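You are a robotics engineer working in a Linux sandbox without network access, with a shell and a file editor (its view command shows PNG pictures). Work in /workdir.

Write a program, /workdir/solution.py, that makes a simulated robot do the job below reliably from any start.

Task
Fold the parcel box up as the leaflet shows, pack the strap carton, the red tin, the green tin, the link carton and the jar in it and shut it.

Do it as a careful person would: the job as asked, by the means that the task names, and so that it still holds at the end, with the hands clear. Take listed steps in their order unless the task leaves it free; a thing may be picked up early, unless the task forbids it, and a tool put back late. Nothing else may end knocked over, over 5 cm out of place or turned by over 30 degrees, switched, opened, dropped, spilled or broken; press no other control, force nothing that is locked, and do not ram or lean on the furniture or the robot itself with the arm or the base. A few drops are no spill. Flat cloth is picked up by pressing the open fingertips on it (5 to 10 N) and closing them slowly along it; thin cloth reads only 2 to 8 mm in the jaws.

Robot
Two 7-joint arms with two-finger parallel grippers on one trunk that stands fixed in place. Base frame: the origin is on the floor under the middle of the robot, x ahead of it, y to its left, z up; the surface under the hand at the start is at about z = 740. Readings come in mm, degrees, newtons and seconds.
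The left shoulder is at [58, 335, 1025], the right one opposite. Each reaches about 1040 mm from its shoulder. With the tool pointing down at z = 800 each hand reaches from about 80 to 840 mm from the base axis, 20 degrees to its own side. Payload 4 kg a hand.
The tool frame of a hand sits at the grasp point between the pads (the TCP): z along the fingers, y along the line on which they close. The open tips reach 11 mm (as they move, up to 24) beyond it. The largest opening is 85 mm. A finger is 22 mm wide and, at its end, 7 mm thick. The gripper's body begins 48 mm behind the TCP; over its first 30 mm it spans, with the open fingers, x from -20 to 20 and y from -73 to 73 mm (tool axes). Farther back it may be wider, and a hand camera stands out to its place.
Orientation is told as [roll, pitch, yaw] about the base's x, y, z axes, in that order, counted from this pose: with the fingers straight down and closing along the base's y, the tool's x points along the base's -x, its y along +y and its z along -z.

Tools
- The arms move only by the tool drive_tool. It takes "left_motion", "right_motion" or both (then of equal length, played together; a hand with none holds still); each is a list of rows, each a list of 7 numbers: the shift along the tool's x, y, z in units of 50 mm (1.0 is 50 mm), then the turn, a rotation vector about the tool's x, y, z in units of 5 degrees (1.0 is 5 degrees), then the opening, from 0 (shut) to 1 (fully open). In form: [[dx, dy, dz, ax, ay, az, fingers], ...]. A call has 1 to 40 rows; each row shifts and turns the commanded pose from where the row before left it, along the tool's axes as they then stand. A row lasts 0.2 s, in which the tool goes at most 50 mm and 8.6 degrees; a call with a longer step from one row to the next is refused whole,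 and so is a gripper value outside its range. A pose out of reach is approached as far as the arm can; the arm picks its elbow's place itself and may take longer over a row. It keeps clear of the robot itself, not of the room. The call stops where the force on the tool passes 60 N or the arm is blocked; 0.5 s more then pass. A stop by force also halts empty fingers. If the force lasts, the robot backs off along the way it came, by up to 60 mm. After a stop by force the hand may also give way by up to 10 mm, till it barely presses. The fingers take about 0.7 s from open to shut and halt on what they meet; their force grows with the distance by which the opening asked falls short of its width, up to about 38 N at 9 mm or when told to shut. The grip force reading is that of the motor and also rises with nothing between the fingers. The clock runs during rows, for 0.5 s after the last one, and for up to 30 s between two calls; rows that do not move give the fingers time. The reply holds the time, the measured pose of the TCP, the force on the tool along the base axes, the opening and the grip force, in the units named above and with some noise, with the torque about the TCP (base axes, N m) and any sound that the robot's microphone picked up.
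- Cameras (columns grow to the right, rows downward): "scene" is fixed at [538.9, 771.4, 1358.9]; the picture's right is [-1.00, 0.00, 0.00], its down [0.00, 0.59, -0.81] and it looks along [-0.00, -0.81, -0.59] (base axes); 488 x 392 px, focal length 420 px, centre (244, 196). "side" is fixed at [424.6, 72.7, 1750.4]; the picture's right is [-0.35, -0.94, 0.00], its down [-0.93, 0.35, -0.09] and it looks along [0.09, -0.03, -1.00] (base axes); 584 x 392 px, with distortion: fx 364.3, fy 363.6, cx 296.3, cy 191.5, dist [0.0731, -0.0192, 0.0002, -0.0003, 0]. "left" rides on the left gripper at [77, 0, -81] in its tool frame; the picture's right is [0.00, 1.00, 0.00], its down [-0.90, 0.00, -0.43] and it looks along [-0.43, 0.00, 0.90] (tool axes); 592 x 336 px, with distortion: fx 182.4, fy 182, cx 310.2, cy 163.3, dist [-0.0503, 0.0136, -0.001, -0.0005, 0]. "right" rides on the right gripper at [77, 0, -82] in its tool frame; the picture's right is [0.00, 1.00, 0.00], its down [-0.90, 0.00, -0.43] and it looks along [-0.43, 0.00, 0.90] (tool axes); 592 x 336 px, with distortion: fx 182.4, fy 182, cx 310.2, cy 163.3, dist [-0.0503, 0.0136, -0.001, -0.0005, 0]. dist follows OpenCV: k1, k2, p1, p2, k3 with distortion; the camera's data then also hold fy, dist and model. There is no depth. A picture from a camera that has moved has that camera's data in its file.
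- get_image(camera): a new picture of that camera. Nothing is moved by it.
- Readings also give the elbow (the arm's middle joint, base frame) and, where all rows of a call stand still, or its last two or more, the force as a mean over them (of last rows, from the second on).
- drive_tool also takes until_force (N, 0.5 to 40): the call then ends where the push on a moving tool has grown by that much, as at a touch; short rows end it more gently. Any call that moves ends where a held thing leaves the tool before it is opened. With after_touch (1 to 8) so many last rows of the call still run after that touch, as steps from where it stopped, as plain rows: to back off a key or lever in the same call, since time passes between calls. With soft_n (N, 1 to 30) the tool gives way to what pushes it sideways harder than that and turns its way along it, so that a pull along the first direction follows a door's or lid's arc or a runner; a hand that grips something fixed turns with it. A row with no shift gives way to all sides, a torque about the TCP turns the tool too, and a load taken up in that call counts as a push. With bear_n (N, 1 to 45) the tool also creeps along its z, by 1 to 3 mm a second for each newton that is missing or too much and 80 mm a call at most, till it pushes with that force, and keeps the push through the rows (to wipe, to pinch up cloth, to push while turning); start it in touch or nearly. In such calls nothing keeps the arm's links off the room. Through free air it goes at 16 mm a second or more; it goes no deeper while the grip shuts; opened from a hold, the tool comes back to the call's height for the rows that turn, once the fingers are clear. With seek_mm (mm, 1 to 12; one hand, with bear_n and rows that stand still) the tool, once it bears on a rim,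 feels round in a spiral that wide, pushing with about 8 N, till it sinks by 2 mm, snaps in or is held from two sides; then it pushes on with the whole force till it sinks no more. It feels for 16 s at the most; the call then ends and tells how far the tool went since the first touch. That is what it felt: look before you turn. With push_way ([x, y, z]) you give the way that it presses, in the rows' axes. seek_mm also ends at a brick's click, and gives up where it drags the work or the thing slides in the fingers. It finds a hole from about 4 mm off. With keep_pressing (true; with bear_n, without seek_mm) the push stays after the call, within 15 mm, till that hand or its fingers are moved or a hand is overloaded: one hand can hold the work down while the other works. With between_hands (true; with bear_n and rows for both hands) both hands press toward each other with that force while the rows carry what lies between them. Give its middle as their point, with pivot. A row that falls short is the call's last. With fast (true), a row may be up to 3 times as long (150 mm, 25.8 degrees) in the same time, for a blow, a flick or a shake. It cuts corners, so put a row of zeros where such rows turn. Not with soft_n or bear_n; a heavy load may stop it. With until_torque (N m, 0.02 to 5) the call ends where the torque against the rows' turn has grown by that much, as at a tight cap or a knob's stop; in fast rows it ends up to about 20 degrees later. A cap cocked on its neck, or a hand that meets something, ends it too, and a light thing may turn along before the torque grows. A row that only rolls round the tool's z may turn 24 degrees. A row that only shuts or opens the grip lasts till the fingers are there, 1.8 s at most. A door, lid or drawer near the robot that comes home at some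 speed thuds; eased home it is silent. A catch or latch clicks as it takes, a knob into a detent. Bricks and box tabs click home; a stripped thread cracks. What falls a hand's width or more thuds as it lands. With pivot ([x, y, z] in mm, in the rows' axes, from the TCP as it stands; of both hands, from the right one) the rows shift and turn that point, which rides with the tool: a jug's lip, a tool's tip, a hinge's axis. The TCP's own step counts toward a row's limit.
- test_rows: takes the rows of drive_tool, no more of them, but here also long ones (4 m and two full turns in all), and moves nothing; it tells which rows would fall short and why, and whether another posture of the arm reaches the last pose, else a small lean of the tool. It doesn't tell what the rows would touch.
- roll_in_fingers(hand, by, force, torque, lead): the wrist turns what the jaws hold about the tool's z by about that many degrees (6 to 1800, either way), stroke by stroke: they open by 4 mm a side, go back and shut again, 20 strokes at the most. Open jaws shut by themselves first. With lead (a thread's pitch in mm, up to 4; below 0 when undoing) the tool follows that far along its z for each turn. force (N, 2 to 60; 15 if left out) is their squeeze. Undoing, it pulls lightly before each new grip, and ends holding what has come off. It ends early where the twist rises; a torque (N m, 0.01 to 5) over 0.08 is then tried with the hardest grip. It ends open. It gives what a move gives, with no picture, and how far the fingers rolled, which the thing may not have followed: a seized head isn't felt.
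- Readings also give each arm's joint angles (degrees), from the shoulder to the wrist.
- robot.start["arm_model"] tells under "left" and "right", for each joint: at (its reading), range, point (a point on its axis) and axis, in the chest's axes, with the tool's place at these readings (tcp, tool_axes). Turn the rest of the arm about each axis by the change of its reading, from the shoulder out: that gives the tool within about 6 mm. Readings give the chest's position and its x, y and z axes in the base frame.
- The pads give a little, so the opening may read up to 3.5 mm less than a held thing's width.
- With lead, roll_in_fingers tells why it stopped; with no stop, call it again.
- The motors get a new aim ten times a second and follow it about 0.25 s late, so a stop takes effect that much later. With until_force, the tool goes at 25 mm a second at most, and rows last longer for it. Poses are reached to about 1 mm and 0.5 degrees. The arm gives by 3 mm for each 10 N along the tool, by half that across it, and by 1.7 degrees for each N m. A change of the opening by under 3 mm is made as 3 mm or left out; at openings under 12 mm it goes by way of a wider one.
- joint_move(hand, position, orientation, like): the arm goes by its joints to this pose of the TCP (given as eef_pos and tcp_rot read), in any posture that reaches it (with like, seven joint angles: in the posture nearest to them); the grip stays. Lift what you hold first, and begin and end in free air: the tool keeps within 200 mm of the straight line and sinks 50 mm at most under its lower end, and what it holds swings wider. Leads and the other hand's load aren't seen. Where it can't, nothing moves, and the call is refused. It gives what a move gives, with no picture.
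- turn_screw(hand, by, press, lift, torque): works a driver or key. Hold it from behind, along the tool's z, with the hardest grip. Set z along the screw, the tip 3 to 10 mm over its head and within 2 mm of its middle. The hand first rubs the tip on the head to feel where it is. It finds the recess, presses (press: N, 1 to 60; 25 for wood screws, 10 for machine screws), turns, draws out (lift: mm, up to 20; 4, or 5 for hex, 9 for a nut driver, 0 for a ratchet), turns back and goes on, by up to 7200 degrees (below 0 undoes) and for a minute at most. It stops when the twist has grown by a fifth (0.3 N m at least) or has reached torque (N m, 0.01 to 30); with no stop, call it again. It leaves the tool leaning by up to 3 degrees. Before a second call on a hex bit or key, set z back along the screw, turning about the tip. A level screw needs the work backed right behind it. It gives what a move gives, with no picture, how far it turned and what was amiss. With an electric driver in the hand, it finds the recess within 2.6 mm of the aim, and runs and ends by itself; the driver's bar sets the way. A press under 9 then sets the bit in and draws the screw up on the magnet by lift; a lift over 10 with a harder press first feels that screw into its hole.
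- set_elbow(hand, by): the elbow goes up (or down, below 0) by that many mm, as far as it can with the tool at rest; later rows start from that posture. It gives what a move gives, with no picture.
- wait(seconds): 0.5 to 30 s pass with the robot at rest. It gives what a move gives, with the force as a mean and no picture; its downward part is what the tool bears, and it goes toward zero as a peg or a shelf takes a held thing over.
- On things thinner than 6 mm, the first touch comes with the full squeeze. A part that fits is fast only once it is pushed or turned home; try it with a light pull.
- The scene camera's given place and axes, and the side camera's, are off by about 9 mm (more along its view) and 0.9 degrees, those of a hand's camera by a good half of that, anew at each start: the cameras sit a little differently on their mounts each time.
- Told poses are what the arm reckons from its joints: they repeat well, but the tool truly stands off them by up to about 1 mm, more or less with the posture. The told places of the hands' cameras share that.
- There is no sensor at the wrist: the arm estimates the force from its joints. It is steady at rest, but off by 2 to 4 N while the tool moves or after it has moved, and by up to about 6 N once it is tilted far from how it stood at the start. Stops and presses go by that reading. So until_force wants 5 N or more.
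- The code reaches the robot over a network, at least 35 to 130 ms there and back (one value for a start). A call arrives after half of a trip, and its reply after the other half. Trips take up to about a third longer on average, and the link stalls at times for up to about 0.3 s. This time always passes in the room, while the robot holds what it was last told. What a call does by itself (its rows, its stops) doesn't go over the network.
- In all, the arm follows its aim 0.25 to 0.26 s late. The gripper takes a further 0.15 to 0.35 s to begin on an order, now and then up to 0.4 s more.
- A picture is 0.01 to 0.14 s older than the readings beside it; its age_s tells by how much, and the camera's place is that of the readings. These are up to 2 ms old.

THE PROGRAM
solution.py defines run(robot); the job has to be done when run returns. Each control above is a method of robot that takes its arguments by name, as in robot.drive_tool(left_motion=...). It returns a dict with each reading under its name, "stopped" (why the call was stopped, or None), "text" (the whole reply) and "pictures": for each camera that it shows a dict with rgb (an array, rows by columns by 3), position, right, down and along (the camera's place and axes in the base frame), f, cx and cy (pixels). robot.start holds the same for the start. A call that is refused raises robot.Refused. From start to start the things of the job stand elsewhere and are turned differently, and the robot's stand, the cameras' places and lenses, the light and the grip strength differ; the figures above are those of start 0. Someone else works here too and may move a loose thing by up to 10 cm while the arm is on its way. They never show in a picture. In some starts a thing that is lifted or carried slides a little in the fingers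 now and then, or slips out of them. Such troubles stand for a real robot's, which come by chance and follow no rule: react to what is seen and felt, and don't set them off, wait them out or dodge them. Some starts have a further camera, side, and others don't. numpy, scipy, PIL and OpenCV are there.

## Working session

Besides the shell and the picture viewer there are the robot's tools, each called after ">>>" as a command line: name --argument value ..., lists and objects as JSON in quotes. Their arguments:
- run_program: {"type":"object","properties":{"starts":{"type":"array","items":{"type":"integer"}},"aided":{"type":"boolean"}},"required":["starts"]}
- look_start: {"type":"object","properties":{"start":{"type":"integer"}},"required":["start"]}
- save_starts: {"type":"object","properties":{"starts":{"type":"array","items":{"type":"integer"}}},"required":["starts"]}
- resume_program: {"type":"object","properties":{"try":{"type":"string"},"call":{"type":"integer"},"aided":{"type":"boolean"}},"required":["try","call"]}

Start 0 reads:
time_s: 0.0
left_eef_pos: [494.9, 224.6, 998.5]
left_tcp_rot: [0.0, 0.0, 0.0]
left_ft_force: [0.0, 0.0, 0.0]
left_ft_torque: [0.0, 0.0, 0.0]
left_finger_gap: 85.3
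left_finger_force: 0.1
left_joint angles: [-19.4, 30.0, -52.0, 87.8, 24.3, 74.1, 144.4]
left_elbow: [252.0, 406.1, 1392.1]
right_eef_pos: [521.5, -152.9, 1031.3]
right_tcp_rot: [0.0, 0.0, 0.1]
right_ft_force: [0.0, 0.0, 0.0]
right_ft_torque: [0.0, 0.0, 0.0]
right_finger_gap: 85.3
right_finger_force: 0.0
right_joint angles: [0.0, 30.6, -36.1, 74.1, 17.7, 80.8, 145.0]
right_elbow: [271.0, -337.0, 1389.0]
chest position: [0.2, -0.1, 1024.8]
chest axes: [[1.0, 0.0004, 0.0], [-0.0004, 1.0, 0.0], [0.0, 0.0, 1.0]]
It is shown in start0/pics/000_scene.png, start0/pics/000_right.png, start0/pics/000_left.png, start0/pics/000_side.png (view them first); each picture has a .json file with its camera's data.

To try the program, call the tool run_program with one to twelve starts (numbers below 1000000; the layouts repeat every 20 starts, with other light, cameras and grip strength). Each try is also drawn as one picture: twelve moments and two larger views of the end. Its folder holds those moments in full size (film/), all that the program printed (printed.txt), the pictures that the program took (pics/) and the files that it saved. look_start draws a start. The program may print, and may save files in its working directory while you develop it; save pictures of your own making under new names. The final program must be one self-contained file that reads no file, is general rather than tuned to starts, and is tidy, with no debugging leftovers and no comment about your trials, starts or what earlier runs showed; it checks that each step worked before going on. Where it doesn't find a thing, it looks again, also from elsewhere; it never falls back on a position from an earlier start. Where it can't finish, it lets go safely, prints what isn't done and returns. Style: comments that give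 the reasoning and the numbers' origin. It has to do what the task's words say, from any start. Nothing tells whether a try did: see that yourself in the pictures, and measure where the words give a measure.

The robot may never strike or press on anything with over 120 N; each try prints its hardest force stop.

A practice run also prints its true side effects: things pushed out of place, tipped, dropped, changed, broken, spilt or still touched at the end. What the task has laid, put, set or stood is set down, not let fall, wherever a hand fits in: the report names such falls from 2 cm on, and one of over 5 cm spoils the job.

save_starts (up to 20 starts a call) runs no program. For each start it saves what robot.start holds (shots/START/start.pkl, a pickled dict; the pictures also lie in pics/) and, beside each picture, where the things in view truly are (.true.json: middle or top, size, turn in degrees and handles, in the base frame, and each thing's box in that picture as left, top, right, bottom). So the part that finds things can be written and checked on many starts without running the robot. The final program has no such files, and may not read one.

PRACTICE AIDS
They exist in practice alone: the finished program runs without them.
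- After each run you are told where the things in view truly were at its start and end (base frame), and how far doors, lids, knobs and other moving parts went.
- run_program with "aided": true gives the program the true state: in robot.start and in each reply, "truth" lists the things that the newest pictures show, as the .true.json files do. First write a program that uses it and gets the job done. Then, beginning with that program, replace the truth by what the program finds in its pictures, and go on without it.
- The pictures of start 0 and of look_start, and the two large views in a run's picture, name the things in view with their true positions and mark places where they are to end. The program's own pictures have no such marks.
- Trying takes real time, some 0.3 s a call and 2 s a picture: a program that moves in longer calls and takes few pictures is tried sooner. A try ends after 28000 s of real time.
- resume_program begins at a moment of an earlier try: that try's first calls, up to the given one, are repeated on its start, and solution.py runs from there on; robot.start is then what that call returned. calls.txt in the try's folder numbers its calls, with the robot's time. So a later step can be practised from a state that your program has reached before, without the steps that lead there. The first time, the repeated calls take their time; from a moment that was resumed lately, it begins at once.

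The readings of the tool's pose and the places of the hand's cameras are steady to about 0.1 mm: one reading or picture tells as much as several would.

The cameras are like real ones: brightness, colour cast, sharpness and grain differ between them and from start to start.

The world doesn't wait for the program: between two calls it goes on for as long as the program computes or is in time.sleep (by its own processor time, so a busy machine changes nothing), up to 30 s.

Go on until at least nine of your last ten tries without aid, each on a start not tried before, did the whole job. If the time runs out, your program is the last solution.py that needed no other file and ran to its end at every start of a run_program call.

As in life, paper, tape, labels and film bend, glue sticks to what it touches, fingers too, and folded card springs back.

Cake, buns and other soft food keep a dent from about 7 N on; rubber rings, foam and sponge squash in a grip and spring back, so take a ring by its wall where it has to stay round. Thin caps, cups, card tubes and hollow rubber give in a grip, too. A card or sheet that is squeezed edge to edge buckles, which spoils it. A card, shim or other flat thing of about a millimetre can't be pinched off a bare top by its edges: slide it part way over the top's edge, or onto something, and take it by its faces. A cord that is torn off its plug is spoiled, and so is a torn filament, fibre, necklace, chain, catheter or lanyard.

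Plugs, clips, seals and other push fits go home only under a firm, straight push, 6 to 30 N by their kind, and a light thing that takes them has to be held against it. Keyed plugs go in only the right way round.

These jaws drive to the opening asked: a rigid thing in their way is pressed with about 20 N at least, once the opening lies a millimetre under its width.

```bash
cd /workdir; ls -laR . | head -50; cat start0/pics/*.json; nproc; free -g; python3 -c "import sys, numpy, scipy, cv2; print(sys.version, numpy.__version__, scipy.__version__, cv2.__version__)"
```

```text
.:
total 16
drwxr-xr-x  4 agent agent 4096 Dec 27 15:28 .
drwxr-xr-x 22 root  root  4096 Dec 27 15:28 ..
drwxr-xr-x  2 agent agent 4096 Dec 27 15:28 pics
drwxr-xr-x  3 agent agent 4096 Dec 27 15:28 start0

./pics:
total 8
drwxr-xr-x 2 agent agent 4096 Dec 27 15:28 .
drwxr-xr-x 4 agent agent 4096 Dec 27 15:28 ..

./start0:
total 12
drwxr-xr-x 3 agent agent 4096 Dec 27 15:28 .
drwxr-xr-x 4 agent agent 4096 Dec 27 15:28 ..
drwxr-xr-x 2 agent agent 4096 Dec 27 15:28 pics

./start0/pics:
total 1132
drwxr-xr-x 2 agent agent   4096 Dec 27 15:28 .
drwxr-xr-x 3 agent agent   4096 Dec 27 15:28 ..
-rw-r--r-- 1 agent agent    272 Jan  1  1970 000_left.json
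-rw-r--r-- 1 agent agent 268480 Jan  1  1970 000_left.png
-rw-r--r-- 1 agent agent    269 Jan  1  1970 000_right.json
-rw-r--r-- 1 agent agent 277635 Jan  1  1970 000_right.png
-rw-r--r-- 1 agent agent    193 Jan  1  1970 000_scene.json
-rw-r--r-- 1 agent agent 277022 Jan  1  1970 000_scene.png
-rw-r--r-- 1 agent agent    275 Jan  1  1970 000_side.json
-rw-r--r-- 1 agent agent 306006 Jan  1  1970 000_side.png
{"position": [418.0, 224.6, 1079.6], "right": [0.0005, 1.0, 0.0005], "down": [0.9027, -0.0006, 0.4302], "along": [0.4302, 0.0002, -0.9027], "f": 182.4, "cx": 310.2, "cy": 163.3, "fy": 182.0, "dist": [-0.0503, 0.0136, -0.001, -0.0005, 0], "model": "radial", "age_s": 0.035}{"position": [444.2, -152.7, 1112.9], "right": [-0.0002, 1.0, -0.0], "down": [0.903, 0.0002, 0.4298], "along": [0.4298, 0.0001, -0.903], "f": 182.4, "cx": 310.2, "cy": 163.3, "fy": 182.0, "dist": [-0.0503, 0.0136, -0.001, -0.0005, 0], "model": "radial", "age_s": 0.024}{"position": [538.9, 771.4, 1358.9], "right": [-1.0, 0.0004, 0.0], "down": [0.0002, 0.5895, -0.8078], "along": [-0.0003, -0.8078, -0.5895], "f": 419.7, "cx": 244.0, "cy": 196.0, "age_s": 0.082}{"position": [424.6, 72.7, 1750.4], "right": [-0.3538, -0.9353, 0.0], "down": [-0.9314, 0.3523, -0.0919], "along": [0.0859, -0.0325, -0.9958], "f": 364.3, "cx": 296.3, "cy": 191.5, "fy": 363.6, "dist": [0.0731, -0.0192, 0.0002, -0.0003, 0], "model": "radial", "age_s": 0.127}2
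               total        used        free      shared  buff/cache   available
Mem:               3           0           3           0           0           3
Swap:              0           0           0
3.13.15 (main, Aug  5 2026, 12:25:43) [GCC 15.3.0] 2.3.5 1.16.1 4.12.0
```

View /workdir/start0/pics/000_scene.png

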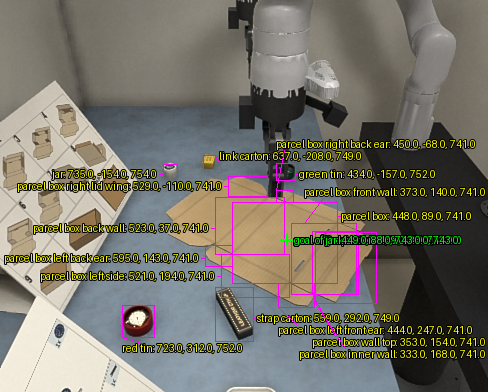

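View /workdir/start0/pics/000_side.png

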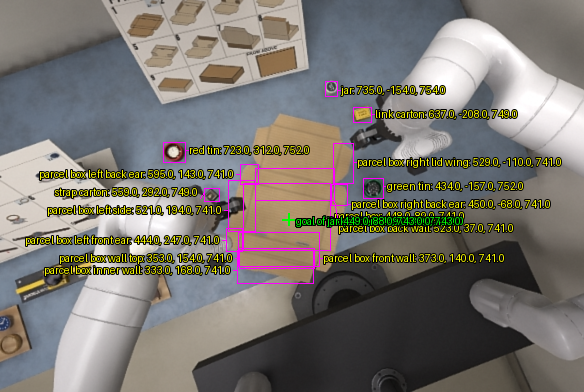

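View /workdir/start0/pics/000_left.png

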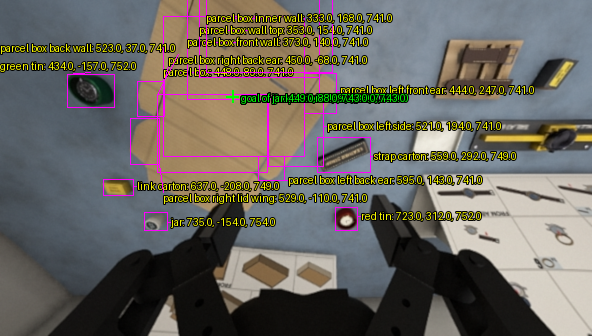

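View /workdir/start0/pics/000_right.png

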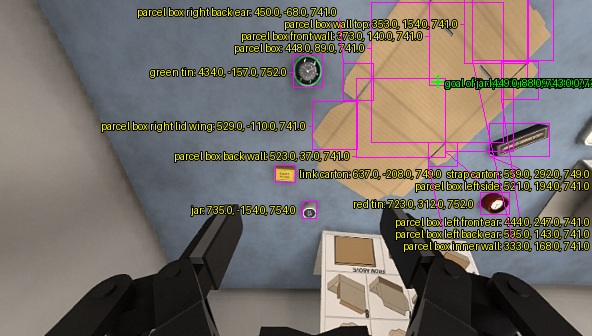

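>>> save_starts --starts '[0,1,2,3,4,5,6,7,8,9,10,11,12,13,14,15,16,17,18,19]'

```text
shots/0: start.pkl, pics/000_scene.true.json, pics/000_right.true.json, pics/000_left.true.json, pics/000_side.true.json
shots/1: start.pkl, pics/000_scene.true.json, pics/000_right.true.json, pics/000_left.true.json, pics/000_side.true.json
shots/2: start.pkl, pics/000_scene.true.json, pics/000_right.true.json, pics/000_left.true.json, pics/000_side.true.json
shots/3: start.pkl, pics/000_scene.true.json, pics/000_right.true.json, pics/000_left.true.json, pics/000_side.true.json
shots/4: start.pkl, pics/000_scene.true.json, pics/000_right.true.json, pics/000_left.true.json, pics/000_side.true.json
shots/5: start.pkl, pics/000_scene.true.json, pics/000_right.true.json, pics/000_left.true.json, pics/000_side.true.json
shots/6: start.pkl, pics/000_scene.true.json, pics/000_right.true.json, pics/000_left.true.json, pics/000_side.true.json
shots/7: start.pkl, pics/000_scene.true.json, pics/000_right.true.json, pics/000_left.true.json, pics/000_side.true.json
shots/8: start.pkl, pics/000_scene.true.json, pics/000_right.true.json, pics/000_left.true.json, pics/000_side.true.json
shots/9: start.pkl, pics/000_scene.true.json, pics/000_right.true.json, pics/000_left.true.json, pics/000_side.true.json
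shots/10: start.pkl, pics/000_scene.true.json, pics/000_right.true.json, pics/000_left.true.json, pics/000_side.true.json
shots/11: start.pkl, pics/000_scene.true.json, pics/000_right.true.json, pics/000_left.true.json, pics/000_side.true.json
shots/12: start.pkl, pics/000_scene.true.json, pics/000_right.true.json, pics/000_left.true.json, pics/000_side.true.json
shots/13: start.pkl, pics/000_scene.true.json, pics/000_right.true.json, pics/000_left.true.json, pics/000_side.true.json
shots/14: start.pkl, pics/000_scene.true.json, pics/000_right.true.json, pics/000_left.true.json, pics/000_side.true.json
shots/15: start.pkl, pics/000_scene.true.json, pics/000_right.true.json, pics/000_left.true.json, pics/000_side.true.json
shots/16: start.pkl, pics/000_scene.true.json, pics/000_right.true.json, pics/000_left.true.json, pics/000_side.true.json
shots/17: start.pkl, pics/000_scene.true.json, pics/000_right.true.json, pics/000_left.true.json, pics/000_side.true.json
shots/18: start.pkl, pics/000_scene.true.json, pics/000_right.true.json, pics/000_left.true.json, pics/000_side.true.json
shots/19: start.pkl, pics/000_scene.true.json, pics/000_right.true.json, pics/000_left.true.json, pics/000_side.true.json
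```

```bash
cd /workdir; ls shots/0 shots/0/pics; cat shots/0/pics/000_side.true.json; echo; python3 -c "
import pickle
d=pickle.load(open('shots/0/start.pkl','rb'))
for k,v in d.items():
    if k=='pictures':
        for c,p in v.items():
            print(c,{kk:(vv if kk!='rgb' else vv.shape) for kk,vv in p.items()})
    else: print(k,v)
"
```

```text
shots/0:
pics
start.pkl

shots/0/pics:
000_left.json
000_left.png
000_left.true.json
000_right.json
000_right.png
000_right.true.json
000_scene.json
000_scene.png
000_scene.true.json
000_side.json
000_side.png
000_side.true.json
{"time_s": 0.0, "things": [{"name": "parcel box", "centre": [448.0, 89.0, 741.0], "size": [213.0, 138.0, 3.0], "yaw": -124.0, "tilt": 0, "foot_top_z": [740.0, 743.0], "box": [243, 183, 330, 250]}, {"name": "strap carton", "centre": [559.0, 292.0, 749.0], "size": [100.0, 28.0, 19.0], "yaw": -64.0, "tilt": 0, "foot_top_z": [740.0, 759.0], "box": [204, 188, 219, 201]}, {"name": "parcel box inside", "top": [449.0, 88.0, 743.0], "size": [186.0, 101.0], "yaw": -124.0}, {"name": "red tin", "centre": [723.0, 312.0, 752.0], "size": [51.0, 51.0, 24.0], "yaw": -42.0, "tilt": 0, "foot_top_z": [740.0, 764.0], "box": [163, 142, 185, 162]}, {"name": "green tin", "centre": [434.0, -157.0, 752.0], "size": [51.0, 51.0, 24.0], "yaw": 77.0, "tilt": 0, "foot_top_z": [740.0, 764.0], "box": [363, 178, 383, 198]}, {"name": "link carton", "centre": [637.0, -208.0, 749.0], "size": [42.0, 28.0, 19.0], "yaw": -95.0, "tilt": 0, "foot_top_z": [740.0, 759.0], "box": [353, 107, 371, 122]}, {"name": "jar", "centre": [735.0, -154.0, 754.0], "size": [33.0, 33.0, 28.0], "yaw": 5.0, "tilt": 0, "foot_top_z": [740.0, 768.0], "box": [325, 81, 337, 96]}, {"name": "parcel box left side", "centre": [521.0, 194.0, 741.0], "moves": "turns",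 "axis": [0.82, -0.57, 0.0], "pivot": [508.0, 177.0, 741.0], "now": 0.0, "shut_open": [90.0, 0.0], "box": [228, 180, 255, 231]}, {"name": "parcel box left front ear", "centre": [444.0, 247.0, 741.0], "handles": [[422.0, 251.0, 741.0]], "moves": "turns", "axis": [0.57, 0.82, 0.0], "pivot": [467.0, 232.0, 741.0], "now": -0.0, "shut_open": [90.0, 0.0], "box": [226, 228, 242, 251]}, {"name": "parcel box left back ear", "centre": [595.0, 143.0, 741.0], "handles": [[605.0, 126.0, 741.0]], "moves": "turns", "axis": [-0.57, -0.82, 0.0], "pivot": [575.0, 158.0, 741.0], "now": 0.0, "shut_open": [90.0, 0.0], "box": [240, 164, 258, 184]}, {"name": "parcel box right lid wing", "centre": [529.0, -110.0, 741.0], "handles": [[530.0, -124.0, 741.0]], "moves": "turns", "axis": [-0.82, 0.57, 0.0], "pivot": [536.0, -95.0, 741.0], "now": 0.0, "shut_open": [90.0, 0.0], "box": [333, 143, 353, 183]}, {"name": "parcel box front wall", "centre": [373.0, 140.0, 741.0], "moves": "turns", "axis": [0.57, 0.82, 0.0], "pivot": [391.0, 128.0, 741.0], "now": -0.0, "shut_open": [90.0, 0.0], "box": [238, 232, 319, 266]}, {"name": "parcel box wall top", "centre": [353.0, 154.0, 741.0], "moves": "turns", "axis": [0.57, 0.82, 0.0], "pivot": [356.0, 152.0, 741.0], "now": -0.0, "shut_open": [90.0, 0.0], "box": [239, 248, 314, 268]}, {"name": "parcel box inner wall", "centre": [333.0, 168.0, 741.0], "handles": [[322.0, 176.0, 741.0]], "moves": "turns", "axis": [0.57, 0.82, 0.0], "pivot": [350.0, 156.0, 741.0], "now": -0.0, "shut_open": [90.0, 0.0], "box": [237, 250, 313, 283]}, {"name": "parcel box right back ear", "centre": [450.0, -68.0, 741.0], "handles": [[467.0, -75.0, 741.0]], "moves": "turns", "axis": [-0.57, -0.82, 0.0], "pivot": [429.0, -55.0, 741.0], "now": 0.0, "shut_open": [90.0, 0.0], "box": [331, 184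, 347, 205]}, {"name": "parcel box back wall", "centre": [523.0, 37.0, 741.0], "moves": "turns", "axis": [-0.57, -0.82, 0.0], "pivot": [505.0, 50.0, 741.0], "now": -0.0, "shut_open": [90.0, 0.0], "box": [255, 168, 334, 200]}]}
stopped None
text time_s: 0.0
left_eef_pos: [494.9, 224.6, 998.5]
left_tcp_rot: [0.0, 0.0, 0.0]
left_ft_force: [0.0, 0.0, 0.0]
left_ft_torque: [0.0, 0.0, 0.0]
left_finger_gap: 85.3
left_finger_force: 0.1
left_joint angles: [-19.4, 30.0, -52.0, 87.8, 24.3, 74.1, 144.4]
left_elbow: [252.0, 406.1, 1392.1]
right_eef_pos: [521.5, -152.9, 1031.3]
right_tcp_rot: [0.0, 0.0, 0.1]
right_ft_force: [0.0, 0.0, 0.0]
right_ft_torque: [0.0, 0.0, 0.0]
right_finger_gap: 85.3
right_finger_force: 0.0
right_joint angles: [0.0, 30.6, -36.1, 74.1, 17.7, 80.8, 145.0]
right_elbow: [271.0, -337.0, 1389.0]
chest position: [0.2, -0.1, 1024.8]
chest axes: [[1.0, 0.0004, 0.0], [-0.0004, 1.0, 0.0], [0.0, 0.0, 1.0]]
time_s 0.0
left_eef_pos [494.9, 224.6, 998.5]
left_tcp_rot [0.0, 0.0, 0.0]
left_ft_force [0.0, 0.0, 0.0]
left_ft_torque [0.0, 0.0, 0.0]
left_finger_gap 85.3
left_finger_force 0.1
left_joint angles [-19.4, 30.0, -52.0, 87.8, 24.3, 74.1, 144.4]
left_elbow [252.0, 406.1, 1392.1]
right_eef_pos [521.5, -152.9, 1031.3]
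right_tcp_rot [0.0, 0.0, 0.1]
right_ft_force [0.0, 0.0, 0.0]
right_ft_torque [0.0, 0.0, 0.0]
right_finger_gap 85.3
right_finger_force 0.0
right_joint angles [0.0, 30.6, -36.1, 74.1, 17.7, 80.8, 145.0]
right_elbow [271.0, -337.0, 1389.0]
chest position [0.2, -0.1, 1024.8]
chest axes [[1.0, 0.0004, 0.0], [-0.0004, 1.0, 0.0], [0.0, 0.0, 1.0]]
scene {'position': array([ 538.9,  771.4, 1358.9]), 'right': array([-1.e+00,  4.e-04,  0.e+00]), 'down': array([ 2.000e-04,  5.895e-01, -8.078e-01]), 'along': array([-3.000e-04, -8.078e-01, -5.895e-01]), 'f': 419.7, 'cx': 244.0, 'cy': 196.0, 'age_s': 0.082, 'rgb': (392, 488, 3)}
right {'position': array([ 444.2, -152.7, 1112.9]), 'right': array([-2.e-04,  1.e+00, -0.e+00]), 'down': array([9.030e-01, 2.000e-04, 4.298e-01]), 'along': array([ 4.298e-01,  1.000e-04, -9.030e-01]), 'f': 182.4, 'cx': 310.2, 'cy': 163.3, 'fy': 182.0, 'dist': array([-0.0503,  0.0136, -0.001 , -0.0005,  0.    ]), 'model': 'radial', 'age_s': 0.024, 'rgb': (336, 592, 3)}
left {'position': array([ 418. ,  224.6, 1079.6]), 'right': array([5.e-04, 1.e+00, 5.e-04]), 'down': array([ 9.027e-01, -6.000e-04,  4.302e-01]), 'along': array([ 4.302e-01,  2.000e-04, -9.027e-01]), 'f': 182.4, 'cx': 310.2, 'cy': 163.3, 'fy': 182.0, 'dist': array([-0.0503,  0.0136, -0.001 , -0.0005,  0.    ]), 'model': 'radial', 'age_s': 0.035, 'rgb': (336, 592, 3)}
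side {'position': array([ 424.6,   72.7, 1750.4]), 'right': array([-0.3538, -0.9353,  0.    ]), 'down': array([-0.9314,  0.3523, -0.0919]), 'along': array([ 0.0859, -0.0325, -0.9958]), 'f': 364.3, 'cx': 296.3, 'cy': 191.5, 'fy': 363.6, 'dist': array([ 0.0731, -0.0192,  0.0002, -0.0003,  0.    ]), 'model': 'radial', 'age_s': 0.127, 'rgb': (392, 584, 3)}
arm_model {'left': {'at': [-19.36, 30.04, -52.01, 87.77, 24.26, 74.07, 144.35], 'range': [[-175.0, 175.0], [-126.0, 126.0], [-175.0, 175.0], [2.0, 145.0], [-175.0, 175.0], [-117.0, 117.0], [-175.0, 175.0]], 'point': [[60.0, 330.0, -128.4], [58.2, 335.1, 0.0], [155.5, 376.0, 182.1], [252.0, 405.8, 366.8], [412.2, 283.9, 312.1], [494.9, 224.4, 283.1], [494.9, 224.4, 115.6]], 'axis': [[0.0, 0.0, -1.0], [-0.3315, 0.9435, 0.0], [0.4723, 0.1659, 0.8657], [0.4396, 0.8069, -0.3945], [0.7818, -0.56, -0.2743], [0.5824, 0.8129, 0.0006], [0.0006, 0.0004, -1.0]], 'slides': [False, False, False, False, False, False, False], 'tcp': [495.0, 224.4, -26.4], 'tool_axes': [[-1.0, -0.0004, -0.0006], [-0.0004, 1.0, 0.0004], [0.0006, 0.0004, -1.0]]}, 'right': {'at': [-0.04, 30.57, -36.13, 74.1, 17.67, 80.84, 145.03], 'range': [[-175.0, 175.0], [-126.0, 126.0], [-175.0, 175.0], [2.0, 145.0], [-175.0, 175.0], [-117.0, 117.0], [-175.0, 175.0]], 'point': [[60.0, -330.0, -128.4], [60.0, -335.4, 0.0], [167.0, -341.8, 181.1], [270.8, -336.7, 364.2], [436.1, -213.5, 332.9], [521.6, -153.3, 316.0], [521.5, -153.2, 148.6]], 'axis': [[0.0, 0.0, 1.0], [0.0006, 1.0, 0.0], [-0.5087, 0.0003, -0.861], [-0.5071, 0.808, 0.2999], [-0.8085, -0.5666, 0.1592], [-0.5738, 0.819, 0.0003], [0.0001, -0.0002, 1.0]], 'slides': [False, False, False, False, False, False, False], 'tcp': [521.5, -153.1, 6.5], 'tool_axes': [[-1.0, -0.0008, 0.0001], [-0.0008, 1.0, 0.0002], [-0.0001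, 0.0002, -1.0]]}}
```

```bash
cd /workdir; mkdir -p w; cat > w/up.py <<'E'
import sys
from PIL import Image
# up.py in out scale [l t r b]
im=Image.open(sys.argv[1]); s=float(sys.argv[3])
if len(sys.argv)>4: im=im.crop(tuple(int(a) for a in sys.argv[4:8]))
im.resize((int(im.width*s),int(im.height*s)),Image.BICUBIC).save(sys.argv[2])
E
python3 w/up.py shots/0/pics/000_scene.png w/a.png 3; python3 w/up.py shots/0/pics/000_side.png w/b.png 2.6;  python3 w/up.py shots/0/pics/000_right.png w/c.png 2.6
```

```text
(no output)
```

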